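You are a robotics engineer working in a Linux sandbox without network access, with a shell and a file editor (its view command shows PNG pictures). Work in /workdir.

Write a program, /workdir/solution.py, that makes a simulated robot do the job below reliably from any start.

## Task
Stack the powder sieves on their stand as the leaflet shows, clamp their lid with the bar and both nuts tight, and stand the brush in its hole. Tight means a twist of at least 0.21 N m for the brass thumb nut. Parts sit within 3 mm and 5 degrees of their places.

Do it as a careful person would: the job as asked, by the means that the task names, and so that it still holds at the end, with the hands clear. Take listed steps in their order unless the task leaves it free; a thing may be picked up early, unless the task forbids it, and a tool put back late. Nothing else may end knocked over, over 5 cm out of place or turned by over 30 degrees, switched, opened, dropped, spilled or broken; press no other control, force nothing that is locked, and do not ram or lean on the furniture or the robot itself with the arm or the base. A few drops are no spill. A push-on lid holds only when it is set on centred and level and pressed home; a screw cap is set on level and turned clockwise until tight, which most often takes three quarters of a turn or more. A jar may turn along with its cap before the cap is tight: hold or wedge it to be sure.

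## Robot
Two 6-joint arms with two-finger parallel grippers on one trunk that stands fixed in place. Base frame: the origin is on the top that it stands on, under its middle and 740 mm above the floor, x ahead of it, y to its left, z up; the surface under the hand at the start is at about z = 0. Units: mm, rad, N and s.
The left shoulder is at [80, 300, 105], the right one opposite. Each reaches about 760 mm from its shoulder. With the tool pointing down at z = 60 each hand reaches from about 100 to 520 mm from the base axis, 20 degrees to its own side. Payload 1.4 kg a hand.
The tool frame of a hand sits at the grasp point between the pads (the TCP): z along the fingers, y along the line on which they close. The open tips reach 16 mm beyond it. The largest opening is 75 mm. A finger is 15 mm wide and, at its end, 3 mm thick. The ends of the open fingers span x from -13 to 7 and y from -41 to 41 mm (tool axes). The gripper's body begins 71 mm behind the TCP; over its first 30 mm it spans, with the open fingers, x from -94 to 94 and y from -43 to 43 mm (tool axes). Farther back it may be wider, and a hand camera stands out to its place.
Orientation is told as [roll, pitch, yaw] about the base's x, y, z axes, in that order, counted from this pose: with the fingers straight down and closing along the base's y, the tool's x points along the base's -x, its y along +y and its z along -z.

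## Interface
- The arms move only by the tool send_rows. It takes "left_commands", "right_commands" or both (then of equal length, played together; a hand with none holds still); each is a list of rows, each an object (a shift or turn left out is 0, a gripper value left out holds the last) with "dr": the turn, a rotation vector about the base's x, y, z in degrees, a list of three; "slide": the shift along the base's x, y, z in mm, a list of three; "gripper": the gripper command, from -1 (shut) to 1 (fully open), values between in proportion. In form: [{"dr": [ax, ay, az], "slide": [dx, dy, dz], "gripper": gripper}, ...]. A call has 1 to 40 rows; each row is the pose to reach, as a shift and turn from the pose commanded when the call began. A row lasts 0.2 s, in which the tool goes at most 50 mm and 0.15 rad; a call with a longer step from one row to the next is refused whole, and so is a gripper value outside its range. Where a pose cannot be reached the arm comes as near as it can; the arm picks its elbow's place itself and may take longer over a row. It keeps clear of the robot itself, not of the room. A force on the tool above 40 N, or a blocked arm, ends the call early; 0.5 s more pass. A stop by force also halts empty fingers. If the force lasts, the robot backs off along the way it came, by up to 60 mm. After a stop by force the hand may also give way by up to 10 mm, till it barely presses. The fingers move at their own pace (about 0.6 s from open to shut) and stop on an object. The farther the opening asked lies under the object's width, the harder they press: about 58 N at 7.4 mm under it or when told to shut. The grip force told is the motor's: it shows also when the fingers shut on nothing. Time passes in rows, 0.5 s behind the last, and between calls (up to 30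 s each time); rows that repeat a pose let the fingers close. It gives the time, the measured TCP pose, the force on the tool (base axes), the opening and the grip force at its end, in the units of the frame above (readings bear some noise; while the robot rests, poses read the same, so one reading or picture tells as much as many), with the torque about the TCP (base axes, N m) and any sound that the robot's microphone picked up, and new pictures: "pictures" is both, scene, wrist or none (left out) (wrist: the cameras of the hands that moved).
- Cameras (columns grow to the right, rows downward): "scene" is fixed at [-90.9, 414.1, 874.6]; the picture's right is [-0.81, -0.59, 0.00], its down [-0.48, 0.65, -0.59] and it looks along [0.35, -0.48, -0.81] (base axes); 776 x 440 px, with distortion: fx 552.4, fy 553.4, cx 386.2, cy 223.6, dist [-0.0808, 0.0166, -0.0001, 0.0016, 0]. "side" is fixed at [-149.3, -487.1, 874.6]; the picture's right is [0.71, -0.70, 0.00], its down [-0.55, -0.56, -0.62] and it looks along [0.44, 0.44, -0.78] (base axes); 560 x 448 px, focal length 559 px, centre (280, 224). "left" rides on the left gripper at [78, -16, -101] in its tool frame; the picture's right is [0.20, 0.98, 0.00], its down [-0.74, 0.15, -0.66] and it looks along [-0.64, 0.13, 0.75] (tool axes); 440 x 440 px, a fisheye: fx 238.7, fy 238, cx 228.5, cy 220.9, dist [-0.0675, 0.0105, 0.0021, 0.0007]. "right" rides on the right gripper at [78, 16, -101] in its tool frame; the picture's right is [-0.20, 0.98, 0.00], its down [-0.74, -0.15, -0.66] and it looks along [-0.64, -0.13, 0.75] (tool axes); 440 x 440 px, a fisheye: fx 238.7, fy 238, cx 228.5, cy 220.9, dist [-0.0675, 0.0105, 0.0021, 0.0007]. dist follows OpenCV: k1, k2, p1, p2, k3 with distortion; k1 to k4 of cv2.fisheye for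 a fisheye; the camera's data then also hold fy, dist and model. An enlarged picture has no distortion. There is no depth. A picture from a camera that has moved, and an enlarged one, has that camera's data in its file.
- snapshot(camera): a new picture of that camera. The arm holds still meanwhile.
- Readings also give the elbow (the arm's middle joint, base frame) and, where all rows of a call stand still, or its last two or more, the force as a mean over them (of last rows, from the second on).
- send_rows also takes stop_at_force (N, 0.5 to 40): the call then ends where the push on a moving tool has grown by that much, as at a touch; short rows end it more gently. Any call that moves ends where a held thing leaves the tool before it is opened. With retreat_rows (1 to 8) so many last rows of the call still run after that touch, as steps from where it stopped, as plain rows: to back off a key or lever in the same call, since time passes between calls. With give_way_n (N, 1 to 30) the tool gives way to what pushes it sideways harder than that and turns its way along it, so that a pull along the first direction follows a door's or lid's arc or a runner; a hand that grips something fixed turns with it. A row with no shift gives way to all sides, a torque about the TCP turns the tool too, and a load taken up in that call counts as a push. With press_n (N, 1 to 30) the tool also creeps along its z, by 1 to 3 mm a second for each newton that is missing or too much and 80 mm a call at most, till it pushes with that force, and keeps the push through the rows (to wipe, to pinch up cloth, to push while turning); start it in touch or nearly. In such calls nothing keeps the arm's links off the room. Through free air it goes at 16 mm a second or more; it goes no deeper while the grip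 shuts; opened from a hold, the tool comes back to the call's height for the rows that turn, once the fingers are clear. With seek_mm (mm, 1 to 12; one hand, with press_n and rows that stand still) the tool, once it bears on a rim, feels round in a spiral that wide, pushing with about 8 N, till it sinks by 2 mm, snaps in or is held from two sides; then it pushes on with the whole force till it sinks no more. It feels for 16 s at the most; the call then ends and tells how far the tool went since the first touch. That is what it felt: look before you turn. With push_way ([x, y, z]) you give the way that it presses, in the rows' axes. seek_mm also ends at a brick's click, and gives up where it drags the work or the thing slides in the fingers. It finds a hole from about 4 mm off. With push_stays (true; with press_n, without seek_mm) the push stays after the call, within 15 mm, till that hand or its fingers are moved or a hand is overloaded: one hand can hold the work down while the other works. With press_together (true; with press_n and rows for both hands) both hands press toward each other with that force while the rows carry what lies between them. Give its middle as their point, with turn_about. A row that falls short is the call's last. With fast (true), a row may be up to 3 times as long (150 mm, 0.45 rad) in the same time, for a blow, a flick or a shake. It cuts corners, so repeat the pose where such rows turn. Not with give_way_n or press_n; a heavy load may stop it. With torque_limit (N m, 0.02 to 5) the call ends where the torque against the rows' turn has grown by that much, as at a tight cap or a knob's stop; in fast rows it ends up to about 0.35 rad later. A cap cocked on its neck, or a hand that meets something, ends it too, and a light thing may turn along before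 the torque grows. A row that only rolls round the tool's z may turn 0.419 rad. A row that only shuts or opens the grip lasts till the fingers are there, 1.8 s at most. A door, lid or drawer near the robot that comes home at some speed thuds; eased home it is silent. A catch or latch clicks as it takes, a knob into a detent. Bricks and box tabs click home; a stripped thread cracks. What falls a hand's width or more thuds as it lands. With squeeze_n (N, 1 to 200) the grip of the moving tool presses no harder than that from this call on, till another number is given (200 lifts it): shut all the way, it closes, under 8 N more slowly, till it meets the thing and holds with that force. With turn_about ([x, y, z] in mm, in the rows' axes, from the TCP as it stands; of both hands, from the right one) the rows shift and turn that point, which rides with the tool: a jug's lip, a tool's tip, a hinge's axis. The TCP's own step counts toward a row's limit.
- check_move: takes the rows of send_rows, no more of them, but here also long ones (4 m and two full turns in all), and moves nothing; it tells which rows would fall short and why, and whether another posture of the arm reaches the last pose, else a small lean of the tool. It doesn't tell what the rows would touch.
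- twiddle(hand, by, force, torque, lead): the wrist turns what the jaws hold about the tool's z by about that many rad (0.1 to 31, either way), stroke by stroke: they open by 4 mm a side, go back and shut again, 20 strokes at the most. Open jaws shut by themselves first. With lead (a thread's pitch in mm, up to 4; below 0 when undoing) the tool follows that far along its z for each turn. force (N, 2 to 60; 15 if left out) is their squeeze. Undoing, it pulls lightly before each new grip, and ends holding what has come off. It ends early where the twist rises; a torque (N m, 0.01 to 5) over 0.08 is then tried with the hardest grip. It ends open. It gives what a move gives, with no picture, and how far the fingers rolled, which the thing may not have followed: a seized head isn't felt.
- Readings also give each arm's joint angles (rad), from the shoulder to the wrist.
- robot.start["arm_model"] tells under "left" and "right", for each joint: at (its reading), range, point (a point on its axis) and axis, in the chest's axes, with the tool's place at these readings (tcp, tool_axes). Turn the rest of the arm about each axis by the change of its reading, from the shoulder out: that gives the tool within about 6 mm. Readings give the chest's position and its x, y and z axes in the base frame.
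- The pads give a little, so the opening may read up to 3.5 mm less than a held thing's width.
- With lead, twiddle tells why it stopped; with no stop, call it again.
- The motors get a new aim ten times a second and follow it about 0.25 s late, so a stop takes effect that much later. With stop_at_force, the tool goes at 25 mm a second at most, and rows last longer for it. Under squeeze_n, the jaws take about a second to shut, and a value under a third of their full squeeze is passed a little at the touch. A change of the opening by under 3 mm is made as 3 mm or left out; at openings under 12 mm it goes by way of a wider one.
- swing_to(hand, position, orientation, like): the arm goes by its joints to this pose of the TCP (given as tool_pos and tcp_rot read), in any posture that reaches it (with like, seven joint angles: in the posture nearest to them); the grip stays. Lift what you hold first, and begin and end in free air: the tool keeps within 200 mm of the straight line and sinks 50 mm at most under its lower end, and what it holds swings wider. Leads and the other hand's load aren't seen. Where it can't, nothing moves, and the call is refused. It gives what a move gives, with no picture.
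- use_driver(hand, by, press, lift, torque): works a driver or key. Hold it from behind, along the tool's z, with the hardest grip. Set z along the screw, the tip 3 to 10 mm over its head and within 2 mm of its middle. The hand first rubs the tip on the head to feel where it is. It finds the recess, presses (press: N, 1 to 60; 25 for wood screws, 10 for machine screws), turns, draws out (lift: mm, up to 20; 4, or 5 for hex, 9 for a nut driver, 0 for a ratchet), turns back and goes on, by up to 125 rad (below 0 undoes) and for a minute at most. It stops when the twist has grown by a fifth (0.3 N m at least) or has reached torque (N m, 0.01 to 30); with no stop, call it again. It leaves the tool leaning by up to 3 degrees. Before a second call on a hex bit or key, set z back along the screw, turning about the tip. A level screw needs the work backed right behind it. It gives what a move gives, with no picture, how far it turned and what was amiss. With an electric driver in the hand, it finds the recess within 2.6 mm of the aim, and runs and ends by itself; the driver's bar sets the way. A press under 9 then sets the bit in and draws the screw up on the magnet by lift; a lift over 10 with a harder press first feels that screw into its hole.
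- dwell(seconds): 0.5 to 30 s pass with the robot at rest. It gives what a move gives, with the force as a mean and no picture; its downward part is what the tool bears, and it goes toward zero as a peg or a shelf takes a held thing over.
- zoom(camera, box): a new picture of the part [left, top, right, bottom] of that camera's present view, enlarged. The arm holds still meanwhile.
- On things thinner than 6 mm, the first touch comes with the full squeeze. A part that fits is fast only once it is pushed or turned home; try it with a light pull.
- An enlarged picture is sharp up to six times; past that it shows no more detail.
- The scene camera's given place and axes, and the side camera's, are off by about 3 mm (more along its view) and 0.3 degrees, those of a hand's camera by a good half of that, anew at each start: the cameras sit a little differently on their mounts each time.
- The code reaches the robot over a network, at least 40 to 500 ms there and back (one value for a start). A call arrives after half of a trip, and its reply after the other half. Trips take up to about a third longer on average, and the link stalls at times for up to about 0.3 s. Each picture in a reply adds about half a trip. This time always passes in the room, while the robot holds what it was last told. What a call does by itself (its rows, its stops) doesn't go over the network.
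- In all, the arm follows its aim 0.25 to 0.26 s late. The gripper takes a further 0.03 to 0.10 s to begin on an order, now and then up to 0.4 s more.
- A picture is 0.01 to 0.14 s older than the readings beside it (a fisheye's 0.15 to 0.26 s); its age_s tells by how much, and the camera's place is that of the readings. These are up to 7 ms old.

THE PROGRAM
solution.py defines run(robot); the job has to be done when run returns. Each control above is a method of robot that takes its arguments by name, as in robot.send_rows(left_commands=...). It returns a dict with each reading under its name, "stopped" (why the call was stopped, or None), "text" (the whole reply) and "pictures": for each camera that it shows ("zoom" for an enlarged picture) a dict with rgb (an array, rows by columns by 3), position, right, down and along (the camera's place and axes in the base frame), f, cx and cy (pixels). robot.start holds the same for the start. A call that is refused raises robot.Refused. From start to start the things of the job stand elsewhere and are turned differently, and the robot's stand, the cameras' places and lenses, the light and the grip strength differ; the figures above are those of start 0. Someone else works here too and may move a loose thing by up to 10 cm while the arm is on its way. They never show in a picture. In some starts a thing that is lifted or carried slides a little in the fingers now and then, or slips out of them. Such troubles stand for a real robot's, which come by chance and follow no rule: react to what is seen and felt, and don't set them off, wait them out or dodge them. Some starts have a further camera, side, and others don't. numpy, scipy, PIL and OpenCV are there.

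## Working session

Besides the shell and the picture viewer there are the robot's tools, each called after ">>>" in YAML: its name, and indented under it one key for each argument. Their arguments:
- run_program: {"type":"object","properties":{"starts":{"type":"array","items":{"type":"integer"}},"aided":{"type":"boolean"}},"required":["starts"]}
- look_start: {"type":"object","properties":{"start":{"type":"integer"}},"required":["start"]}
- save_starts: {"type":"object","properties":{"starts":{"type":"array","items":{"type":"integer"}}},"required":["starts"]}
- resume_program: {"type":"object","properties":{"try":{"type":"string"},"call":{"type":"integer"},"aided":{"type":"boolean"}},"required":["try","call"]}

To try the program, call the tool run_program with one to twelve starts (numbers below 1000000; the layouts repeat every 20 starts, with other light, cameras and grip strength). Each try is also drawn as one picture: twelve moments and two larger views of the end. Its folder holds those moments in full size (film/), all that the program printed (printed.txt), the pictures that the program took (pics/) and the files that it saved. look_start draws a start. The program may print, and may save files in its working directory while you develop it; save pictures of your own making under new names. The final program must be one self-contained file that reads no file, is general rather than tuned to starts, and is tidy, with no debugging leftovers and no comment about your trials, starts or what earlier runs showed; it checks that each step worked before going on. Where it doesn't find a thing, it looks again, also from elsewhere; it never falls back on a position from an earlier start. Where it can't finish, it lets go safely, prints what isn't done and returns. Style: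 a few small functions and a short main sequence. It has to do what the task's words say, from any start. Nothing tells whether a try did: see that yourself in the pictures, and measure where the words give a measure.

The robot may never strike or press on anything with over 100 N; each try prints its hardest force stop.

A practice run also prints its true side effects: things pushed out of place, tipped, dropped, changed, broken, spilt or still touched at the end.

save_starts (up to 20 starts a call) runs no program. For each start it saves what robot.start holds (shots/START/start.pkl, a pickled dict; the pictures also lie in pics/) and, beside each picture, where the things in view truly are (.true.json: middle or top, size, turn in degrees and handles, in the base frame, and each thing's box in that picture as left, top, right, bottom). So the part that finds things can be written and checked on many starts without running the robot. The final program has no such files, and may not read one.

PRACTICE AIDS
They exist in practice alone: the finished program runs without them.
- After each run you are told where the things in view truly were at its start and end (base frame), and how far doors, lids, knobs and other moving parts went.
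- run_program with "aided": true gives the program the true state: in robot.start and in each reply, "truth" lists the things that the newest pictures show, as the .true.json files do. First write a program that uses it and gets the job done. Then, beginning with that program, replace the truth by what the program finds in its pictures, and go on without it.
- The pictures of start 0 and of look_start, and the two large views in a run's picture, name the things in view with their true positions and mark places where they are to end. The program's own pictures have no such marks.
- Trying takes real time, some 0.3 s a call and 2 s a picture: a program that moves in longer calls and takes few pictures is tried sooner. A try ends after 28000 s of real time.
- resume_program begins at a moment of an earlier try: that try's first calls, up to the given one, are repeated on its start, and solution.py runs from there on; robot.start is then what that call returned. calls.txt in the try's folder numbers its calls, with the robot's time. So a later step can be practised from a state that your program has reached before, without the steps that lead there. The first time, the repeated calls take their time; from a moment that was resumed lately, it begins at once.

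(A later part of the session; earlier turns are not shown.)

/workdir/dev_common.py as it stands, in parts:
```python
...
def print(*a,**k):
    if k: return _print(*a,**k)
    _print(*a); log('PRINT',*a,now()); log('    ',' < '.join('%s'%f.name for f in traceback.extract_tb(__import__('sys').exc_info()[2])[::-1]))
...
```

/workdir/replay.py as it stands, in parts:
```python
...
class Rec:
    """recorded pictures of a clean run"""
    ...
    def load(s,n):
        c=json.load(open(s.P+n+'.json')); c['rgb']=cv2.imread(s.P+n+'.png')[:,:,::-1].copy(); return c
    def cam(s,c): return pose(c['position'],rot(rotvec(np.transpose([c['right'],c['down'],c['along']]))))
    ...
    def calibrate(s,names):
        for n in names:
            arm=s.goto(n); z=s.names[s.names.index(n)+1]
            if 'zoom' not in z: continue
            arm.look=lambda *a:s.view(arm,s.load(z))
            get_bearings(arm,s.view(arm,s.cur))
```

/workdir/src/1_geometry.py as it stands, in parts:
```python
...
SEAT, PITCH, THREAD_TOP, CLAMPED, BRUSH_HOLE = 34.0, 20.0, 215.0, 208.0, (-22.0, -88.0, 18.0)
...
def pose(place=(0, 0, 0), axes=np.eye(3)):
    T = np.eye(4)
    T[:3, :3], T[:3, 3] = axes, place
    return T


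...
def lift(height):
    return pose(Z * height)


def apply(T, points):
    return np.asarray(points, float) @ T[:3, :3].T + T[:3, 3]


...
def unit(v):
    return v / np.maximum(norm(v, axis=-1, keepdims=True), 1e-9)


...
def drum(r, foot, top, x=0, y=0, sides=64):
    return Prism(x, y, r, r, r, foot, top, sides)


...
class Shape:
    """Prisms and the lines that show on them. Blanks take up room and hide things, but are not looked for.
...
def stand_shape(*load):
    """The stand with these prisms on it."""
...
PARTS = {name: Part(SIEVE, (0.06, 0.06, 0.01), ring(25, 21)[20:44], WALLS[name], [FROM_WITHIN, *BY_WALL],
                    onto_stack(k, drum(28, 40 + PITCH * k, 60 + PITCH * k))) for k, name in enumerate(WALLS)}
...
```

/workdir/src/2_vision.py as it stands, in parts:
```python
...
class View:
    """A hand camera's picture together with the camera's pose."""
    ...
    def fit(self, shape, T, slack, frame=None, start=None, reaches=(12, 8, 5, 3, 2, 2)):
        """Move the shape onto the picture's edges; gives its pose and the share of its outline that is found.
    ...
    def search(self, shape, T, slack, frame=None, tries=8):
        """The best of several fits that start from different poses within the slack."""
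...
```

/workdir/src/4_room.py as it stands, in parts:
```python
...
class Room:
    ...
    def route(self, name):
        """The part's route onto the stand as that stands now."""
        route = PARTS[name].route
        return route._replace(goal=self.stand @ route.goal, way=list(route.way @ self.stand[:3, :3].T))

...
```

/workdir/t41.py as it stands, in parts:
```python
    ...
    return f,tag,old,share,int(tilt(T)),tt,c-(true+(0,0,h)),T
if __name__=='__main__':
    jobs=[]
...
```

>>> run_program:
  starts: [112,113,114,115,116,117,118,119,120,121,122,123]

```text
start 112: the program ran to its end; ended at 1644 s after 1345 calls; force stops 0; side effects: none; picture: runs/058_start112/film.png
truly, at the start (base frame, mm): steel sieve pan middle [159.0, -170.0, 13.0], turned 7.0 degrees; white powder sieve middle [280.0, 324.0, 25.0], turned 44.0 degrees; blue powder sieve middle [474.0, -122.0, 25.0], turned -180.0 degrees; yellow powder sieve middle [356.0, 432.0, 23.0], turned 18.0 degrees; green powder sieve middle [359.0, -63.0, 25.0], turned -90.0 degrees; red powder sieve middle [161.0, 304.0, 13.0], turned -173.0 degrees; black powder sieve middle [379.0, 81.0, 25.0], turned -40.0 degrees; sieve lid middle [301.0, -150.0, 25.0], turned 130.0 degrees; clamp bar middle [420.0, 320.0, 28.0], turned -90.0 degrees; sieve brush middle [420.0, -158.0, 61.0], turned -90.0 degrees; brass thumb nut middle [458.0, 19.0, 20.0], turned 127.0 degrees; brass thumb nut middle [437.0, -55.0, 20.0], turned 172.0 degrees; cream work board middle [350.0, 110.0, 17.0], turned -90.0 degrees; sieve stand middle [280.0, 110.0, 117.0], turned -90.0 degrees; divider middle [315.0, -500.0, 34.0], turned 0.0 degrees; slotted block middle [315.0, -500.0, 10.0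], turned 0.0 degrees
truly, at the end (base frame, mm): steel sieve pan middle [280.0, 126.0, 47.0], turned -96.0 degrees; white powder sieve middle [281.0, 125.0, 67.0], turned 89.0 degrees; blue powder sieve middle [281.0, 126.0, 87.0], turned -136.0 degrees; yellow powder sieve middle [280.0, 126.0, 107.0], turned -26.0 degrees; green powder sieve middle [280.0, 126.0, 127.0], turned -73.0 degrees; red powder sieve middle [280.0, 127.0, 147.0], turned -175.0 degrees; black powder sieve middle [280.0, 127.0, 167.0], turned -130.0 degrees; sieve lid middle [280.0, 127.0, 187.0], turned 100.0 degrees; clamp bar middle [279.0, 125.0, 204.0], turned 90.0 degrees; sieve brush middle [258.0, 37.0, 67.0], turned -75.0 degrees; brass thumb nut middle [280.0, 181.0, 216.0], turned 68.0 degrees; brass thumb nut middle [280.0, 71.0, 216.0], turned 101.0 degrees; divider middle [315.0, -500.0, 34.0], turned 0.0 degrees; slotted block middle [315.0, -500.0, 10.0], turned 0.0 degrees; sieve stand middle [280.0, 111.0, 117.0], turned -90.0 degrees; cream work board middle [350.0, 110.0, 17.0], turned -90.0 degrees

start 113: the program ran to its end; ended at 1829 s after 1273 calls; force stops 0; side effects: none; picture: runs/058_start113/film.png
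truly, at the start (base frame, mm): steel sieve pan middle [166.0, -113.0, 19.0], turned 39.0 degrees; white powder sieve middle [157.0, 56.0, 13.0], turned -148.0 degrees; blue powder sieve middle [331.0, -220.0, 25.0], turned -24.0 degrees; yellow powder sieve middle [317.0, 382.0, 23.0], turned -73.0 degrees; green powder sieve middle [439.0, 54.0, 25.0], turned 151.0 degrees; red powder sieve middle [205.0, 348.0, 25.0], turned -90.0 degrees; black powder sieve middle [340.0, 230.0, 25.0], turned -90.0 degrees; sieve lid middle [282.0, -93.0, 25.0], turned -55.0 degrees; clamp bar middle [420.0, 270.0, 28.0], turned -90.0 degrees; sieve brush middle [420.0, -208.0, 61.0], turned -90.0 degrees; brass thumb nut middle [363.0, -42.0, 20.0], turned -171.0 degrees; brass thumb nut middle [415.0, -27.0, 20.0], turned 141.0 degrees; cream work board middle [350.0, 60.0, 17.0], turned -90.0 degrees; sieve stand middle [280.0, 60.0, 117.0], turned -90.0 degrees; divider middle [315.0, -550.0, 34.0], turned 0.0 degrees; slotted block middle [315.0, -550.0, 10.0], turned 0.0 degrees
truly, at the end (base frame, mm): steel sieve pan middle [276.0, 79.0, 47.0], turned 19.0 degrees; white powder sieve middle [276.0, 79.0, 67.0], turned 169.0 degrees; blue powder sieve middle [277.0, 80.0, 87.0], turned 19.0 degrees; yellow powder sieve middle [277.0, 79.0, 107.0], turned -123.0 degrees; green powder sieve middle [277.0, 79.0, 127.0], turned -166.0 degrees; red powder sieve middle [278.0, 79.0, 147.0], turned -47.0 degrees; black powder sieve middle [277.0, 80.0, 167.0], turned -61.0 degrees; sieve lid middle [277.0, 80.0, 187.0], turned -29.0 degrees; clamp bar middle [276.0, 79.0, 204.0], turned -95.0 degrees; sieve brush middle [249.0, -7.0, 67.0], turned -79.0 degrees; brass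 thumb nut middle [272.0, 24.0, 216.0], turned 118.0 degrees; brass thumb nut middle [280.0, 134.0, 216.0], turned 56.0 degrees; divider middle [315.0, -550.0, 34.0], turned 0.0 degrees; slotted block middle [315.0, -550.0, 10.0], turned 0.0 degrees; sieve stand middle [275.0, 64.0, 117.0], turned -94.0 degrees; cream work board middle [350.0, 61.0, 17.0], turned -90.0 degrees

start 114: the program ran to its end; ended at 1778 s after 1241 calls; force stops 0; side effects: none; picture: runs/058_start114/film.png
truly, at the start (base frame, mm): steel sieve pan middle [173.0, -408.0, 20.0], turned -166.0 degrees; white powder sieve middle [171.0, -53.0, 19.0], turned 92.0 degrees; blue powder sieve middle [340.0, -350.0, 25.0], turned -90.0 degrees; yellow powder sieve middle [339.0, 232.0, 23.0], turned -180.0 degrees; green powder sieve middle [340.0, -260.0, 25.0], turned -90.0 degrees; red powder sieve middle [223.0, 206.0, 25.0], turned -84.0 degrees; black powder sieve middle [402.0, -88.0, 25.0], turned 151.0 degrees; sieve lid middle [262.0, -423.0, 20.0], turned 165.0 degrees; clamp bar middle [420.0, 120.0, 28.0], turned -90.0 degrees; sieve brush middle [420.0, -358.0, 61.0], turned -90.0 degrees; brass thumb nut middle [471.0, -243.0, 20.0], turned 146.0 degrees; brass thumb nut middle [362.0, -182.0, 20.0], turned -118.0 degrees; cream work board middle [350.0, -90.0, 17.0], turned -90.0 degrees; sieve stand middle [280.0, -90.0, 117.0], turned -90.0 degrees; leaflet middle [622.0, -90.0, 133.0], turned -90.0 degrees; folded grey t-shirt middle [397.0, 683.0, 31.0], turned 1.0 degrees
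truly, at the end (base frame, mm): steel sieve pan middle [281.0, -75.0, 47.0], turned -32.0 degrees; white powder sieve middle [281.0, -75.0, 67.0], turned 79.0 degrees; blue powder sieve middle [282.0, -75.0, 87.0], turned 167.0 degrees; yellow powder sieve middle [282.0, -75.0, 107.0], turned 136.0 degrees; green powder sieve middle [283.0, -75.0, 127.0], turned -105.0 degrees; red powder sieve middle [282.0, -76.0, 147.0], turned -174.0 degrees; black powder sieve middle [282.0, -76.0, 167.0], turned 107.0 degrees; sieve lid middle [281.0, -76.0, 187.0], turned -106.0 degrees; clamp bar middle [279.0, -76.0, 204.0], turned -91.0 degrees; sieve brush middle [257.0, -162.0, 67.0], turned -106.0 degrees; brass thumb nut middle [280.0, -20.0, 216.0], turned -124.0 degrees; brass thumb nut middle [280.0, -130.0, 216.0], turned -108.0 degrees; sieve stand middle [280.0, -90.0, 117.0], turned -90.0 degrees; cream work board middle [350.0, -90.0, 17.0], turned -90.0 degrees; folded grey t-shirt middle [397.0, 683.0, 31.0], turned 1.0 degrees; divider middle [315.0, -700.0, 34.0], turned 0.0 degrees

start 115: the program ran to its end; ended at 1700 s after 1343 calls; force stops 0; side effects: none; picture: runs/058_start115/film.png
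truly, at the start (base frame, mm): steel sieve pan middle [178.0, -77.0, 21.0], turned -58.0 degrees; white powder sieve middle [250.0, 80.0, 25.0], turned -90.0 degrees; blue powder sieve middle [363.0, -359.0, 25.0], turned -69.0 degrees; yellow powder sieve middle [356.0, 188.0, 25.0], turned -99.0 degrees; green powder sieve middle [378.0, -245.0, 25.0], turned -179.0 degrees; red powder sieve middle [152.0, 121.0, 13.0], turned 131.0 degrees; black powder sieve middle [340.0, 80.0, 25.0], turned -90.0 degrees; sieve lid middle [257.0, -293.0, 25.0], turned 47.0 degrees; clamp bar middle [420.0, 120.0, 28.0], turned -90.0 degrees; sieve brush middle [420.0, -358.0, 61.0], turned -90.0 degrees; brass thumb nut middle [472.0, -230.0, 20.0], turned -35.0 degrees; brass thumb nut middle [383.0, -120.0, 20.0], turned 18.0 degrees; cream work board middle [350.0, -90.0, 17.0], turned -90.0 degrees; sieve stand middle [280.0, -90.0, 117.0], turned -90.0 degrees; leaflet middle [622.0, -90.0, 133.0], turned -90.0 degrees; folded grey t-shirt middle [397.0, 683.0, 31.0], turned 1.0 degrees
truly, at the end (base frame, mm): steel sieve pan middle [278.0, -74.0, 47.0], turned 78.0 degrees; white powder sieve middle [278.0, -74.0, 67.0], turned -122.0 degrees; blue powder sieve middle [278.0, -73.0, 87.0], turned -72.0 degrees; yellow powder sieve middle [278.0, -73.0, 107.0], turned -42.0 degrees; green powder sieve middle [278.0, -73.0, 127.0], turned -107.0 degrees; red powder sieve middle [278.0, -72.0, 147.0], turned 155.0 degrees; black powder sieve middle [279.0, -72.0, 167.0], turned -64.0 degrees; sieve lid middle [279.0, -72.0, 187.0], turned 164.0 degrees; clamp bar middle [278.0, -73.0, 204.0], turned -93.0 degrees; sieve brush middle [252.0, -160.0, 67.0], turned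 -107.0 degrees; brass thumb nut middle [275.0, -129.0, 216.0], turned 14.0 degrees; brass thumb nut middle [280.0, -19.0, 216.0], turned 12.0 degrees; sieve stand middle [277.0, -89.0, 117.0], turned -92.0 degrees; cream work board middle [350.0, -90.0, 17.0], turned -90.0 degrees; folded grey t-shirt middle [397.0, 683.0, 31.0], turned 1.0 degrees; divider middle [315.0, -700.0, 34.0], turned 0.0 degrees
brush: a part is not where it was expected

start 116: the program ran to its end; ended at 2111 s after 1447 calls; force stops 0; side effects: none; picture: runs/058_start116/film.png
truly, at the start (base frame, mm): steel sieve pan middle [239.0, 60.0, 25.0], turned 169.0 degrees; white powder sieve middle [165.0, 147.0, 19.0], turned -141.0 degrees; blue powder sieve middle [437.0, -420.0, 20.0], turned -162.0 degrees; yellow powder sieve middle [350.0, 199.0, 25.0], turned -117.0 degrees; green powder sieve middle [411.0, -194.0, 25.0], turned 35.0 degrees; red powder sieve middle [250.0, 170.0, 25.0], turned -90.0 degrees; black powder sieve middle [329.0, 66.0, 25.0], turned 130.0 degrees; sieve lid middle [204.0, -412.0, 23.0], turned 74.0 degrees; clamp bar middle [420.0, 120.0, 28.0], turned -90.0 degrees; sieve brush middle [420.0, -358.0, 61.0], turned -90.0 degrees; brass thumb nut middle [434.0, -67.0, 20.0], turned 14.0 degrees; brass thumb nut middle [422.0, -269.0, 20.0], turned 22.0 degrees; cream work board middle [350.0, -90.0, 17.0], turned -90.0 degrees; sieve stand middle [280.0, -90.0, 117.0], turned -90.0 degrees; leaflet middle [622.0, -108.0, 133.0], turned -90.0 degrees; folded grey t-shirt middle [397.0, 683.0, 31.0], turned 1.0 degrees
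truly, at the end (base frame, mm): steel sieve pan middle [278.0, -73.0, 47.0], turned -73.0 degrees; white powder sieve middle [278.0, -73.0, 67.0], turned 36.0 degrees; blue powder sieve middle [279.0, -72.0, 87.0], turned -132.0 degrees; yellow powder sieve middle [279.0, -73.0, 107.0], turned 166.0 degrees; green powder sieve middle [279.0, -73.0, 127.0], turned 110.0 degrees; red powder sieve middle [278.0, -73.0, 147.0], turned 177.0 degrees; black powder sieve middle [278.0, -74.0, 167.0], turned 99.0 degrees; sieve lid middle [277.0, -74.0, 187.0], turned -166.0 degrees; clamp bar middle [277.0, -73.0, 204.0], turned -93.0 degrees; sieve brush middle [252.0, -161.0, 67.0], turned -93.0 degrees; brass thumb nut middle [280.0, -18.0, 216.0], turned -20.0 degrees; brass thumb nut middle [275.0, -128.0, 216.0], turned 117.0 degrees; sieve stand middle [277.0, -88.0, 117.0], turned -92.0 degrees; folded grey t-shirt middle [397.0, 683.0, 31.0], turned 1.0 degrees; cream work board middle [350.0, -90.0, 17.0], turned -90.0 degrees; divider middle [315.0, -700.0, 34.0], turned 0.0 degrees
brush: a part is not where it was expected
brush: a part is not where it was expected

start 117: the program ran to its end; ended at 1706 s after 1313 calls; force stops 0; side effects: none; picture: runs/058_start117/film.png
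truly, at the start (base frame, mm): steel sieve pan middle [176.0, 78.0, 21.0], turned -86.0 degrees; white powder sieve middle [155.0, 240.0, 13.0], turned -144.0 degrees; blue powder sieve middle [340.0, -250.0, 25.0], turned -90.0 degrees; yellow powder sieve middle [345.0, 295.0, 25.0], turned 30.0 degrees; green powder sieve middle [437.0, -82.0, 25.0], turned -53.0 degrees; red powder sieve middle [248.0, 242.0, 25.0], turned -111.0 degrees; black powder sieve middle [358.0, 198.0, 25.0], turned -179.0 degrees; sieve lid middle [155.0, -124.0, 13.0], turned -131.0 degrees; clamp bar middle [420.0, 220.0, 28.0], turned -90.0 degrees; sieve brush middle [420.0, -258.0, 61.0], turned -90.0 degrees; brass thumb nut middle [490.0, 179.0, 20.0], turned -172.0 degrees; brass thumb nut middle [391.0, 21.0, 20.0], turned -67.0 degrees; cream work board middle [350.0, 10.0, 17.0], turned -90.0 degrees; sieve stand middle [280.0, 10.0, 117.0], turned -90.0 degrees; divider middle [315.0, -600.0, 34.0], turned 0.0 degrees; slotted block middle [315.0, -600.0, 10.0], turned 0.0 degrees
truly, at the end (base frame, mm): steel sieve pan middle [274.0, 29.0, 47.0], turned 102.0 degrees; white powder sieve middle [274.0, 30.0, 67.0], turned 150.0 degrees; blue powder sieve middle [274.0, 30.0, 87.0], turned -159.0 degrees; yellow powder sieve middle [275.0, 31.0, 107.0], turned 37.0 degrees; green powder sieve middle [275.0, 30.0, 127.0], turned -102.0 degrees; red powder sieve middle [275.0, 30.0, 147.0], turned -132.0 degrees; black powder sieve middle [275.0, 30.0, 167.0], turned 146.0 degrees; sieve lid middle [274.0, 30.0, 187.0], turned -123.0 degrees; clamp bar middle [273.0, 29.0, 204.0], turned -97.0 degrees; sieve brush middle [241.0, -54.0, 67.0], turned -112.0 degrees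; brass thumb nut middle [279.0, 85.0, 216.0], turned 162.0 degrees; brass thumb nut middle [267.0, -25.0, 216.0], turned -16.0 degrees; divider middle [315.0, -600.0, 34.0], turned 0.0 degrees; slotted block middle [315.0, -600.0, 10.0], turned 0.0 degrees; sieve stand middle [272.0, 15.0, 117.0], turned -96.0 degrees
right nut: a part is not where it was expected

start 118: the program ran to its end; ended at 2086 s after 1313 calls; force stops 0; side effects: none; picture: runs/058_start118/film.png
truly, at the start (base frame, mm): steel sieve pan middle [250.0, -160.0, 25.0], turned -90.0 degrees; white powder sieve middle [218.0, 314.0, 25.0], turned -176.0 degrees; blue powder sieve middle [497.0, -285.0, 25.0], turned 57.0 degrees; yellow powder sieve middle [503.0, 273.0, 25.0], turned 75.0 degrees; green powder sieve middle [369.0, -185.0, 25.0], turned 65.0 degrees; red powder sieve middle [157.0, 165.0, 13.0], turned 135.0 degrees; black powder sieve middle [375.0, -27.0, 25.0], turned -23.0 degrees; sieve lid middle [250.0, -263.0, 25.0], turned -139.0 degrees; clamp bar middle [420.0, 220.0, 28.0], turned -90.0 degrees; sieve brush middle [420.0, -258.0, 61.0], turned -90.0 degrees; brass thumb nut middle [477.0, 102.0, 20.0], turned 110.0 degrees; brass thumb nut middle [493.0, 10.0, 20.0], turned -141.0 degrees; cream work board middle [350.0, 10.0, 17.0], turned -90.0 degrees; sieve stand middle [280.0, 10.0, 117.0], turned -90.0 degrees; divider middle [315.0, -600.0, 34.0], turned 0.0 degrees; slotted block middle [315.0, -600.0, 10.0], turned 0.0 degrees
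truly, at the end (base frame, mm): steel sieve pan middle [280.0, 25.0, 47.0], turned -135.0 degrees; white powder sieve middle [280.0, 25.0, 67.0], turned -105.0 degrees; blue powder sieve middle [281.0, 26.0, 87.0], turned -19.0 degrees; yellow powder sieve middle [281.0, 26.0, 107.0], turned -1.0 degrees; green powder sieve middle [281.0, 26.0, 127.0], turned 65.0 degrees; red powder sieve middle [281.0, 27.0, 147.0], turned 120.0 degrees; black powder sieve middle [281.0, 26.0, 167.0], turned 21.0 degrees; sieve lid middle [280.0, 26.0, 187.0], turned 175.0 degrees; clamp bar middle [279.0, 25.0, 204.0], turned -91.0 degrees; sieve brush middle [257.0, -63.0, 67.0], turned -106.0 degrees; brass thumb nut middle [280.0, 81.0, 216.0], turned 71.0 degrees; brass thumb nut middle [280.0, -29.0, 216.0], turned 175.0 degrees; divider middle [315.0, -600.0, 34.0], turned 0.0 degrees; slotted block middle [315.0, -600.0, 10.0], turned 0.0 degrees; sieve stand middle [280.0, 11.0, 117.0], turned -90.0 degrees
white: a part is not where it was expected

start 119: the program ran to its end; ended at 1817 s after 1387 calls; force stops 0; side effects: none; picture: runs/058_start119/film.png
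truly, at the start (base frame, mm): steel sieve pan middle [161.0, -111.0, 13.0], turned -71.0 degrees; white powder sieve middle [209.0, 161.0, 25.0], turned -47.0 degrees; blue powder sieve middle [352.0, -265.0, 25.0], turned 88.0 degrees; yellow powder sieve middle [504.0, 270.0, 25.0], turned 162.0 degrees; green powder sieve middle [384.0, 18.0, 25.0], turned -32.0 degrees; red powder sieve middle [181.0, 272.0, 22.0], turned -162.0 degrees; black powder sieve middle [347.0, 234.0, 25.0], turned -10.0 degrees; sieve lid middle [239.0, -280.0, 25.0], turned 28.0 degrees; clamp bar middle [420.0, 220.0, 28.0], turned -90.0 degrees; sieve brush middle [420.0, -258.0, 61.0], turned -90.0 degrees; brass thumb nut middle [473.0, 139.0, 20.0], turned -89.0 degrees; brass thumb nut middle [416.0, -62.0, 20.0], turned -85.0 degrees; cream work board middle [350.0, 10.0, 17.0], turned -90.0 degrees; sieve stand middle [280.0, 10.0, 117.0], turned -90.0 degrees; divider middle [315.0, -600.0, 34.0], turned 0.0 degrees; slotted block middle [315.0, -600.0, 10.0], turned 0.0 degrees
truly, at the end (base frame, mm): steel sieve pan middle [280.0, 26.0, 47.0], turned -102.0 degrees; white powder sieve middle [281.0, 26.0, 67.0], turned -90.0 degrees; blue powder sieve middle [280.0, 27.0, 87.0], turned -2.0 degrees; yellow powder sieve middle [280.0, 26.0, 107.0], turned -125.0 degrees; green powder sieve middle [280.0, 26.0, 127.0], turned -138.0 degrees; red powder sieve middle [281.0, 26.0, 147.0], turned 170.0 degrees; black powder sieve middle [281.0, 26.0, 167.0], turned 4.0 degrees; sieve lid middle [281.0, 27.0, 187.0], turned 147.0 degrees; clamp bar middle [279.0, 25.0, 204.0], turned -91.0 degrees; sieve brush middle [256.0, -62.0, 67.0], turned -106.0 degrees; brass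 thumb nut middle [281.0, 81.0, 216.0], turned 160.0 degrees; brass thumb nut middle [279.0, -29.0, 216.0], turned -79.0 degrees; divider middle [315.0, -600.0, 34.0], turned 0.0 degrees; slotted block middle [315.0, -600.0, 10.0], turned 0.0 degrees; sieve stand middle [280.0, 11.0, 117.0], turned -91.0 degrees

start 120: the program ran to its end; ended at 2526 s after 1456 calls; force stops 0; side effects: none; picture: runs/058_start120/film.png
truly, at the start (base frame, mm): steel sieve pan middle [130.0, -150.0, 22.0], turned -162.0 degrees; white powder sieve middle [229.0, 100.0, 25.0], turned 172.0 degrees; blue powder sieve middle [278.0, -379.0, 25.0], turned 90.0 degrees; yellow powder sieve middle [287.0, 192.0, 25.0], turned -170.0 degrees; green powder sieve middle [339.0, -176.0, 25.0], turned -152.0 degrees; red powder sieve middle [100.0, 101.0, 13.0], turned -30.0 degrees; black powder sieve middle [374.0, -82.0, 25.0], turned -14.0 degrees; sieve lid middle [194.0, -250.0, 25.0], turned -158.0 degrees; clamp bar middle [370.0, 120.0, 28.0], turned -90.0 degrees; sieve brush middle [370.0, -358.0, 61.0], turned -90.0 degrees; brass thumb nut middle [311.0, 68.0, 20.0], turned -143.0 degrees; brass thumb nut middle [439.0, -150.0, 20.0], turned -116.0 degrees; cream work board middle [300.0, -90.0, 17.0], turned -90.0 degrees; sieve stand middle [230.0, -90.0, 117.0], turned -90.0 degrees; leaflet middle [575.0, -21.0, 133.0], turned -91.0 degrees; folded grey t-shirt middle [347.0, 683.0, 31.0], turned 1.0 degrees
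truly, at the end (base frame, mm): steel sieve pan middle [230.0, -75.0, 47.0], turned -29.0 degrees; white powder sieve middle [229.0, -75.0, 67.0], turned 1.0 degrees; blue powder sieve middle [230.0, -75.0, 87.0], turned 30.0 degrees; yellow powder sieve middle [230.0, -75.0, 107.0], turned -169.0 degrees; green powder sieve middle [230.0, -74.0, 127.0], turned 177.0 degrees; red powder sieve middle [230.0, -75.0, 147.0], turned -106.0 degrees; black powder sieve middle [230.0, -75.0, 167.0], turned -16.0 degrees; sieve lid middle [231.0, -75.0, 187.0], turned -142.0 degrees; clamp bar middle [229.0, -74.0, 204.0], turned -92.0 degrees; sieve brush middle [206.0, -162.0, 67.0], turned -75.0 degrees; brass thumb nut middle [230.0, -20.0, 216.0], turned -64.0 degrees; brass thumb nut middle [228.0, -130.0, 216.0], turned -94.0 degrees; sieve stand middle [229.0, -90.0, 117.0], turned -91.0 degrees; cream work board middle [300.0, -90.0, 17.0], turned -90.0 degrees; folded grey t-shirt middle [347.0, 683.0, 31.0], turned 1.0 degrees; divider middle [265.0, -700.0, 34.0], turned 0.0 degrees
lid: a part is not where it was expected
lid: stopped in row 6 (right hand): the held thing left the tool; the commanded pose is now the measured one
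lid: stopped in row 10 (right hand): the held thing left the tool; the commanded pose is now the measured one
lid: stopped in row 7 (right hand): the held thing left the tool; the commanded pose is now the measured one

start 121: the program ran to its end; ended at 1628 s after 1246 calls; force stops 0; side effects: none; picture: runs/058_start121/film.png
truly, at the start (base frame, mm): steel sieve pan middle [164.0, -121.0, 16.0], turned -26.0 degrees; white powder sieve middle [243.0, 194.0, 25.0], turned -38.0 degrees; blue powder sieve middle [340.0, -350.0, 25.0], turned -90.0 degrees; yellow powder sieve middle [325.0, 144.0, 25.0], turned -177.0 degrees; green powder sieve middle [355.0, -247.0, 25.0], turned 95.0 degrees; red powder sieve middle [151.0, 83.0, 13.0], turned 30.0 degrees; black powder sieve middle [388.0, -40.0, 25.0], turned 0.0 degrees; sieve lid middle [155.0, -215.0, 13.0], turned -130.0 degrees; clamp bar middle [420.0, 120.0, 28.0], turned -90.0 degrees; sieve brush middle [420.0, -358.0, 61.0], turned -90.0 degrees; brass thumb nut middle [412.0, -140.0, 20.0], turned -149.0 degrees; brass thumb nut middle [420.0, -295.0, 20.0], turned -90.0 degrees; cream work board middle [350.0, -90.0, 17.0], turned -90.0 degrees; sieve stand middle [280.0, -90.0, 117.0], turned -90.0 degrees; leaflet middle [622.0, -90.0, 133.0], turned -90.0 degrees; folded grey t-shirt middle [397.0, 683.0, 31.0], turned 1.0 degrees
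truly, at the end (base frame, mm): steel sieve pan middle [279.0, -73.0, 47.0], turned -27.0 degrees; white powder sieve middle [280.0, -73.0, 67.0], turned 51.0 degrees; blue powder sieve middle [280.0, -73.0, 87.0], turned -151.0 degrees; yellow powder sieve middle [280.0, -74.0, 107.0], turned -133.0 degrees; green powder sieve middle [281.0, -74.0, 127.0], turned 2.0 degrees; red powder sieve middle [281.0, -74.0, 147.0], turned -107.0 degrees; black powder sieve middle [282.0, -74.0, 167.0], turned -34.0 degrees; sieve lid middle [283.0, -75.0, 187.0], turned -134.0 degrees; clamp bar middle [280.0, -75.0, 205.0], turned -91.0 degrees; sieve brush middle [255.0, -161.0, 67.0], turned -106.0 degrees; brass thumb nut middle [280.0, -19.0, 217.0], turned 145.0 degrees; brass thumb nut middle [278.0, -129.0, 217.0], turned 147.0 degrees; sieve stand middle [279.0, -89.0, 117.0], turned -91.0 degrees; cream work board middle [350.0, -90.0, 17.0], turned -90.0 degrees; folded grey t-shirt middle [397.0, 683.0, 31.0], turned 1.0 degrees; divider middle [315.0, -700.0, 34.0], turned 0.0 degrees
bar: stopped in row 7 (left hand): the held thing left the tool; the commanded pose is now the measured one

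start 122: the program ran to its end; ended at 2326 s after 1324 calls; force stops 0; side effects: none; picture: runs/058_start122/film.png
truly, at the start (base frame, mm): steel sieve pan middle [208.0, -171.0, 25.0], turned 29.0 degrees; white powder sieve middle [155.0, 148.0, 13.0], turned 101.0 degrees; blue powder sieve middle [335.0, -288.0, 25.0], turned -66.0 degrees; yellow powder sieve middle [361.0, 337.0, 21.0], turned -82.0 degrees; green powder sieve middle [340.0, -160.0, 25.0], turned -90.0 degrees; red powder sieve middle [230.0, 269.0, 25.0], turned 81.0 degrees; black powder sieve middle [441.0, 20.0, 25.0], turned 86.0 degrees; sieve lid middle [181.0, -320.0, 20.0], turned -70.0 degrees; clamp bar middle [420.0, 220.0, 28.0], turned -90.0 degrees; sieve brush middle [420.0, -258.0, 61.0], turned -90.0 degrees; brass thumb nut middle [402.0, -124.0, 20.0], turned 89.0 degrees; brass thumb nut middle [493.0, -53.0, 20.0], turned -63.0 degrees; cream work board middle [350.0, 10.0, 17.0], turned -90.0 degrees; sieve stand middle [280.0, 10.0, 117.0], turned -90.0 degrees; divider middle [315.0, -600.0, 34.0], turned 0.0 degrees; slotted block middle [315.0, -600.0, 10.0], turned 0.0 degrees
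truly, at the end (base frame, mm): steel sieve pan middle [278.0, 27.0, 47.0], turned 11.0 degrees; white powder sieve middle [278.0, 27.0, 67.0], turned -79.0 degrees; blue powder sieve middle [278.0, 26.0, 87.0], turned -83.0 degrees; yellow powder sieve middle [278.0, 26.0, 107.0], turned -9.0 degrees; green powder sieve middle [278.0, 26.0, 127.0], turned -78.0 degrees; red powder sieve middle [278.0, 27.0, 147.0], turned 46.0 degrees; black powder sieve middle [278.0, 26.0, 167.0], turned 69.0 degrees; sieve lid middle [279.0, 27.0, 187.0], turned 106.0 degrees; clamp bar middle [278.0, 26.0, 204.0], turned -93.0 degrees; sieve brush middle [252.0, -60.0, 67.0], turned -99.0 degrees; brass thumb nut middle [276.0, -28.0, 216.0], turned 102.0 degrees; brass thumb nut middle [280.0, 82.0, 216.0], turned -125.0 degrees; divider middle [315.0, -600.0, 34.0], turned 0.0 degrees; slotted block middle [315.0, -600.0, 10.0], turned 0.0 degrees; sieve stand middle [277.0, 12.0, 117.0], turned -92.0 degrees

start 123: the program ran to its end; ended at 2173 s after 1494 calls; force stops 0; side effects: none; picture: runs/058_start123/film.png
truly, at the start (base frame, mm): steel sieve pan middle [156.0, -41.0, 13.0], turned 163.0 degrees; white powder sieve middle [295.0, 137.0, 25.0], turned -133.0 degrees; blue powder sieve middle [481.0, -315.0, 25.0], turned -155.0 degrees; yellow powder sieve middle [338.0, 268.0, 25.0], turned -168.0 degrees; green powder sieve middle [318.0, -195.0, 25.0], turned -109.0 degrees; red powder sieve middle [203.0, 267.0, 25.0], turned 48.0 degrees; black powder sieve middle [456.0, 43.0, 25.0], turned -159.0 degrees; sieve lid middle [158.0, -250.0, 13.0], turned -100.0 degrees; clamp bar middle [420.0, 170.0, 28.0], turned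 -90.0 degrees; sieve brush middle [420.0, -308.0, 61.0], turned -90.0 degrees; brass thumb nut middle [425.0, -77.0, 20.0], turned 149.0 degrees; brass thumb nut middle [452.0, -187.0, 20.0], turned 49.0 degrees; cream work board middle [350.0, -40.0, 17.0], turned -90.0 degrees; sieve stand middle [280.0, -40.0, 117.0], turned -90.0 degrees; leaflet middle [629.0, -40.0, 133.0], turned -89.0 degrees; divider middle [315.0, -650.0, 34.0], turned 0.0 degrees
truly, at the end (base frame, mm): steel sieve pan middle [279.0, -25.0, 47.0], turned -79.0 degrees; white powder sieve middle [279.0, -26.0, 67.0], turned -104.0 degrees; blue powder sieve middle [280.0, -25.0, 87.0], turned -97.0 degrees; yellow powder sieve middle [280.0, -26.0, 107.0], turned -124.0 degrees; green powder sieve middle [280.0, -25.0, 127.0], turned -141.0 degrees; red powder sieve middle [280.0, -25.0, 147.0], turned 91.0 degrees; black powder sieve middle [281.0, -25.0, 167.0], turned 169.0 degrees; sieve lid middle [281.0, -25.0, 187.0], turned -72.0 degrees; clamp bar middle [279.0, -26.0, 204.0], turned -93.0 degrees; sieve brush middle [253.0, -112.0, 67.0], turned 80.0 degrees; brass thumb nut middle [281.0, 29.0, 216.0], turned 131.0 degrees; brass thumb nut middle [277.0, -81.0, 216.0], turned -33.0 degrees; divider middle [315.0, -650.0, 34.0], turned 0.0 degrees; slotted block middle [315.0, -650.0, 10.0], turned 0.0 degrees; sieve stand middle [278.0, -41.0, 117.0], turned -92.0 degrees; cream work board middle [350.0, -40.0, 17.0], turned -90.0 degrees
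tightening the nuts: the arm fell short
tightening the nuts: the arm fell short
tightening the nuts: there is no room for the hand
brush: a part is not where it was expected
brush: there is no place to lay it down
brush: stopped in row 10 (right hand): the held thing left the tool; the commanded pose is now the measured one
```

```bash
cd /workdir; cat > t64.py <<'E'
from replay import *
from multiprocessing import Pool
cv2.setNumThreads(1)
def job(st):
    r=Rec('runs/058_start%d'%st,st%20); room=r.room
    wide=[n for n in r.names[4:] if 'zoom' not in n]; r.calibrate(wide[:8])
    full=stand_shape(*[p for n in (*SIEVES,'lid') for p in PARTS[n].route.prisms]); out=[]
    zs=[n for n in r.names if 'zoom' in n]; zs=zs[int(len(zs)*0.5):]
    for n in zs:
        c=r.load(n); cam=r.cam(c)
        if c['f']>520: continue
        # which arm: the one whose nominal mount explains a reachable pose
        best=None
        for side,arm in zip(('left','right'),room.arms):
            c0=dict(c); 
            T=cam.copy(); 
            if (cam[1,3]-r.S[1]>0)!=(side=='left'): continue
            v=View(c,pose(-r.S)@cam)
            Ts,sh=v.search(full,pose(),np.repeat([22,0.06],3),lift(100),6)
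            if sh<0.42: continue
            Ts,sh=v.fit(full,Ts,np.repeat([3,0.01],3),Ts@lift(100),reaches=(4,3,2,2))
            eye=apply(inv(Ts),v.eye); lat=unit(np.cross(Z,eye*(1,1,0))); lat*=np.sign(lat[0]); o=[]
            for k in (2,4,6):
                G=Ts@lift(SEAT+PITCH*k); T2,s2=v.fit(Shape([drum(28,6,26)],blanks=[drum(28,-100,6),drum(28,26,146-PITCH*k)]),G,(3,3,.3,.002,.002,.002),reaches=(10,6,3,2))
                o.append('%5.1f(%.1f)'%((inv(G)@T2)[:3,3]@lat,s2))
            out.append('%s %s %.2f lat %s  %s'%(st,n[:3],sh,lat[:2].round(1),' '.join(o)))
    return '\n'.join(out)
if __name__=='__main__':
    for o in Pool(2).map(job,map(int,sys.argv[1:])): print(o)
E
timeout 200 python3 t64.py 114 121 | cut -c1-90 | awk '{split($0,a,"["); print}' | head -120
```

```text
114 543 0.65 lat [1.  0.1]    0.1(0.7)   1.0(0.6)   1.5(0.1)
114 544 0.72 lat [0.1 1. ]   -0.3(0.8)  -0.2(0.5)   0.4(0.1)
114 554 0.78 lat [0.2 1. ]   -0.1(0.8)   0.2(0.7)   0.3(0.7)
114 555 0.68 lat [1.  0.1]    0.0(0.7)   0.8(0.6)   0.2(0.4)
114 560 0.77 lat [0.2 1. ]   -0.1(0.8)   0.2(0.9)  -1.7(0.3)
114 561 0.67 lat [1.  0.1]    0.1(0.7)   0.8(0.7)  -0.1(0.1)
114 571 0.79 lat [0.2 1. ]   -0.2(0.8)   0.1(0.9)   0.4(0.3)
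114 572 0.66 lat [1.  0.1]    0.1(0.7)   0.8(0.7)   1.6(0.2)
114 607 0.67 lat [1.  0.2]   -0.1(0.7)   0.9(0.7)   0.5(0.2)
114 608 0.74 lat [ 0.1 -1. ]    0.3(0.9)  -0.1(0.8)   1.0(0.2)
114 618 0.75 lat [ 0.1 -1. ]    0.3(0.9)   0.0(0.8)  -1.9(0.5)
114 619 0.70 lat [1.  0.2]   -0.5(0.7)   0.6(0.7)   0.9(0.3)
114 628 0.74 lat [ 0.1 -1. ]    0.3(0.9)   0.1(0.8)   0.1(0.4)
114 629 0.71 lat [1.  0.2]   -0.5(0.7)   0.5(0.7)   0.3(0.3)
114 636 0.76 lat [ 0.1 -1. ]    0.3(0.9)  -0.0(0.8)  -0.5(0.6)
114 637 0.69 lat [1.  0.2]   -0.6(0.7)   0.6(0.7)   0.2(0.4)
114 673 0.70 lat [1. 0.]    0.2(0.7)   0.5(0.7)  -0.5(0.5)
114 674 0.80 lat [0.1 1. ]   -0.2(0.9)   0.2(0.8)   0.2(0.6)
114 687 0.80 lat [0.1 1. ]   -0.2(0.8)   0.2(0.8)   0.4(0.6)
114 688 0.68 lat [1. 0.]    0.0(0.7)   0.6(0.6)  -0.6(0.5)
114 693 0.79 lat [0.1 1. ]   -0.2(0.8)   0.2(0.8)   0.4(0.5)
114 694 0.68 lat [1. 0.]   -0.0(0.7)   0.5(0.7)  -0.5(0.4)
114 702 0.66 lat [0.2 1. ]   -0.2(0.8)   0.2(0.8)  -0.1(0.5)
114 703 0.66 lat [1. 0.]    1.9(0.6)   2.9(0.7)   3.9(0.5)
114 708 0.80 lat [0.1 1. ]   -0.3(0.8)  -0.1(0.8)  -0.4(0.5)
114 709 0.66 lat [1. 0.]    1.5(0.6)   2.1(0.7)   0.8(0.5)
114 732 0.73 lat [ 0.9 -0.4]    0.0(0.0)   0.0(0.0)   0.0(0.0)
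114 736 0.93 lat [ 0.9 -0.4]   -0.0(0.0)  -0.0(0.0)   0.0(0.0)
114 754 0.56 lat [1.  0.1]    1.5(0.7)   1.9(0.6)   1.1(0.5)
114 755 0.73 lat [ 0.3 -1. ]    0.8(0.9)   0.9(0.8)   0.8(0.7)
114 765 0.53 lat [1.  0.1]    1.6(0.7)   1.9(0.7)   1.3(0.5)
114 766 0.51 lat [ 0.2 -1. ]   -0.2(0.8)  -0.2(0.7)  -0.6(0.5)
114 767 0.67 lat [ 0.2 -1. ]    0.7(0.7)   0.0(0.8)   0.3(0.3)
114 775 0.56 lat [1.  0.1]    1.5(0.7)   1.8(0.6)   1.2(0.5)
114 776 0.66 lat [ 0.3 -1. ]    0.1(0.7)   0.3(0.5)  -0.2(0.4)
114 777 0.72 lat [ 0.2 -1. ]    0.2(0.6)   0.3(0.3)   0.2(0.2)
114 786 0.60 lat [1.  0.1]    1.5(0.6)   2.2(0.5)   1.8(0.3)
114 787 0.70 lat [ 0.3 -1. ]    0.8(0.9)   1.0(0.8)   1.2(0.7)
114 788 0.55 lat [ 0.1 -1. ]    0.0(0.0)   2.5(0.4)   1.9(0.3)
114 791 0.65 lat [ 0.2 -1. ]   -0.0(0.0)   0.1(0.6)   0.1(0.5)
114 829 0.73 lat [0.7 0.7]    0.6(0.8)   1.4(0.8)   0.5(0.5)
114 830 0.53 lat [ 0.8 -0.7]    1.9(0.9)   2.0(0.6)   1.7(0.4)
114 844 0.53 lat [ 0.8 -0.6]    2.3(0.9)   2.3(0.6)   1.7(0.3)
114 845 0.72 lat [0.7 0.7]    0.7(0.8)   1.3(0.8)   0.6(0.5)
114 850 0.53 lat [ 0.8 -0.6]    1.4(0.9)   1.6(0.6)   0.7(0.3)
114 851 0.72 lat [0.7 0.7]    0.7(0.8)   1.3(0.8)   0.5(0.6)
114 863 0.59 lat [ 0.8 -0.6]    1.7(0.9)   2.0(0.7)   1.5(0.4)
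114 864 0.71 lat [0.7 0.7]    0.7(0.8)   1.4(0.8)   0.6(0.6)
114 905 0.68 lat [0.5 0.8]    0.4(0.8)   0.9(0.7)   0.2(0.5)
114 906 0.61 lat [ 0.9 -0.5]    1.3(0.9)   1.7(0.7)   1.2(0.4)
114 912 0.67 lat [ 0.9 -0.5]    1.1(0.8)   2.0(0.7)   0.9(0.5)
114 913 0.66 lat [0.5 0.8]    0.4(0.8)   1.0(0.7)   0.1(0.5)
114 918 0.69 lat [ 0.9 -0.5]    1.3(0.8)   2.0(0.7)   1.3(0.5)
114 919 0.67 lat [0.5 0.8]    0.4(0.8)   0.9(0.7)   0.1(0.5)
114 929 0.67 lat [ 0.9 -0.5]    1.7(0.8)   2.4(0.7)   1.9(0.5)
114 930 0.66 lat [0.5 0.8]    0.4(0.8)   0.9(0.7)   0.2(0.5)
114 126 0.67 lat [0.5 0.9]    0.4(0.7)   1.8(0.5)  -0.1(0.5)
114 126 0.74 lat [ 0.8 -0.6]   -0.1(0.8)  -0.5(0.6)  -2.4(0.6)
114 127 0.65 lat [ 0.8 -0.6]   -0.9(0.7)  -3.5(0.5)  -1.2(0.3)
114 127 0.67 lat [0.5 0.8]    0.7(0.7)   2.2(0.5)  -0.1(0.4)
114 128 0.62 lat [ 0.8 -0.6]   -1.1(0.7)  -3.5(0.5)  -2.2(0.3)
114 128 0.68 lat [0.5 0.8]    0.3(0.7)   2.3(0.5)   0.0(0.4)
114 129 0.59 lat [ 0.8 -0.6]   -2.9(0.6)  -3.2(0.3)  -1.1(0.2)
114 129 0.66 lat [0.5 0.9]    0.6(0.7)   2.1(0.5)   0.7(0.4)
121 520 0.71 lat [1.  0.1]    0.5(0.7)   0.4(0.7)   0.8(0.2)
121 556 0.71 lat [0.6 0.8]    0.7(0.9)   0.2(0.9)  -0.4(0.2)
121 557 0.71 lat [ 0.6 -0.8]   -0.0(0.8)   0.7(0.7)   0.1(0.2)
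121 563 0.67 lat [ 0.8 -0.6]    0.7(0.7)   1.9(0.8)   0.7(0.5)
121 564 0.77 lat [0.6 0.8]    0.7(0.9)   0.3(0.8)   0.9(0.4)
121 572 0.67 lat [ 0.8 -0.6]    0.4(0.8)   1.4(0.8)  -0.5(0.3)
121 573 0.77 lat [0.6 0.8]    0.7(0.9)   0.3(0.8)   0.6(0.4)
121 579 0.69 lat [ 0.8 -0.7]   -0.6(0.7)  -0.3(0.8)  -1.1(0.6)
121 580 0.78 lat [0.6 0.8]    0.7(0.9)   0.1(0.8)   1.2(0.5)
121 619 0.79 lat [0.3 1. ]    0.3(0.9)  -0.2(0.8)   0.3(0.4)
121 620 0.71 lat [ 0.9 -0.5]   -0.2(0.8)   0.2(0.8)  -1.2(0.6)
121 630 0.79 lat [0.4 0.9]    0.3(0.8)  -0.1(0.8)   0.6(0.6)
121 631 0.75 lat [ 0.9 -0.5]   -0.2(0.8)   0.2(0.8)  -0.8(0.6)
121 638 0.80 lat [0.4 0.9]    0.5(0.8)  -0.0(0.8)   0.6(0.6)
121 639 0.74 lat [ 0.9 -0.5]   -0.1(0.8)   0.3(0.8)  -0.5(0.6)
121 649 0.81 lat [0.4 0.9]    0.2(0.8)  -0.2(0.9)  -0.3(0.6)
121 650 0.73 lat [ 0.9 -0.5]   -0.0(0.8)   0.7(0.8)   1.1(0.6)
121 658 0.80 lat [0.4 0.9]    0.2(0.8)  -0.1(0.8)   0.8(0.6)
121 659 0.73 lat [ 0.9 -0.5]    0.0(0.8)   0.6(0.8)  -0.4(0.5)
121 667 0.81 lat [0.4 0.9]    0.3(0.8)  -0.2(0.8)   0.4(0.6)
121 668 0.73 lat [ 0.9 -0.5]    0.1(0.8)   0.8(0.8)   0.4(0.6)
121 686 0.81 lat [ 0.9 -0.3]    0.0(0.0)  -0.0(0.0)  -0.0(0.0)
121 689 0.93 lat [ 0.9 -0.3]   -0.0(0.0)  -0.0(0.0)   0.0(0.0)
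121 706 0.69 lat [ 0. -1.]   -0.0(0.6)   0.7(0.3)   0.1(0.3)
121 726 0.78 lat [ 0.9 -0.4]    0.0(0.0)  -0.0(0.0)  -0.0(0.0)
121 728 0.66 lat [ 0.9 -0.4]    0.0(0.0)   0.0(0.0)  -0.0(0.0)
121 747 0.56 lat [1.  0.1]    0.7(0.6)   0.7(0.7)   1.7(0.6)
121 748 0.51 lat [ 0.1 -1. ]    0.4(0.8)   0.2(0.7)   0.9(0.3)
121 763 0.54 lat [1.  0.1]    0.6(0.7)   0.4(0.7)   1.3(0.5)
121 764 0.72 lat [ 0.1 -1. ]   -0.3(0.9)   0.7(0.9)   0.5(0.6)
121 773 0.53 lat [1.  0.2]   -1.5(0.7)  -2.9(0.6)  -3.4(0.5)
121 774 0.73 lat [ 0.1 -1. ]   -0.3(0.9)   0.7(0.9)   0.5(0.6)
121 775 0.69 lat [ 0.1 -1. ]   -0.0(0.0)   0.5(0.7)   0.9(0.6)
121 783 0.52 lat [1.  0.1]    0.4(0.7)   0.4(0.7)   1.3(0.5)
121 784 0.69 lat [ 0.1 -1. ]   -0.2(0.8)   0.7(0.8)   0.6(0.6)
121 785 0.51 lat [ 0.2 -1. ]    0.0(0.0)   1.4(0.4)   0.7(0.2)
121 789 0.60 lat [1.  0.1]    0.6(0.7)   0.4(0.7)   1.0(0.5)
121 790 0.65 lat [ 0.1 -1. ]   -0.1(0.8)   0.7(0.8)   0.9(0.6)
121 791 0.58 lat [ 0.3 -0.9]    0.0(0.0)   1.0(0.1)   1.1(0.1)
121 801 0.57 lat [1.  0.1]    0.5(0.7)   0.7(0.6)   2.0(0.3)
121 802 0.69 lat [ 0.1 -1. ]   -0.3(0.9)   0.7(0.8)   0.7(0.6)
121 803 0.48 lat [ 0.2 -1. ]   -0.3(0.8)   0.5(0.7)  -0.4(0.5)
121 845 0.65 lat [1.  0.2]    0.7(0.6)   0.9(0.6)   1.7(0.4)
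121 857 0.68 lat [1.  0.2]    0.4(0.7)   0.7(0.6)   1.8(0.4)
121 858 0.70 lat [ 0.1 -1. ]   -0.3(0.8)   0.7(0.8)   0.9(0.6)
121 867 0.65 lat [1.  0.2]    0.6(0.7)   0.9(0.6)   2.1(0.4)
121 868 0.71 lat [ 0.1 -1. ]   -0.3(0.8)   0.7(0.8)   0.9(0.6)
121 878 0.65 lat [1.  0.2]    0.2(0.7)   0.3(0.6)   1.2(0.4)
121 879 0.69 lat [ 0.1 -1. ]   -0.3(0.8)   0.7(0.8)   0.8(0.6)
121 915 0.55 lat [0.9 0.5]    0.7(0.8)   0.8(0.6)   1.2(0.3)
121 916 0.50 lat [ 0.7 -0.7]    1.6(0.6)   3.9(0.6)   5.0(0.5)
121 929 0.73 lat [ 0.7 -0.8]    0.4(0.8)   1.4(0.8)   2.1(0.6)
121 930 0.56 lat [0.9 0.5]    0.7(0.8)   0.8(0.6)   1.4(0.3)
121 934 0.73 lat [ 0.7 -0.8]    0.5(0.8)   1.4(0.8)   1.9(0.6)
121 935 0.54 lat [0.9 0.4]    0.7(0.8)   0.8(0.6)   1.1(0.4)
121 945 0.72 lat [ 0.7 -0.8]    0.3(0.8)   1.4(0.8)   2.0(0.5)
```

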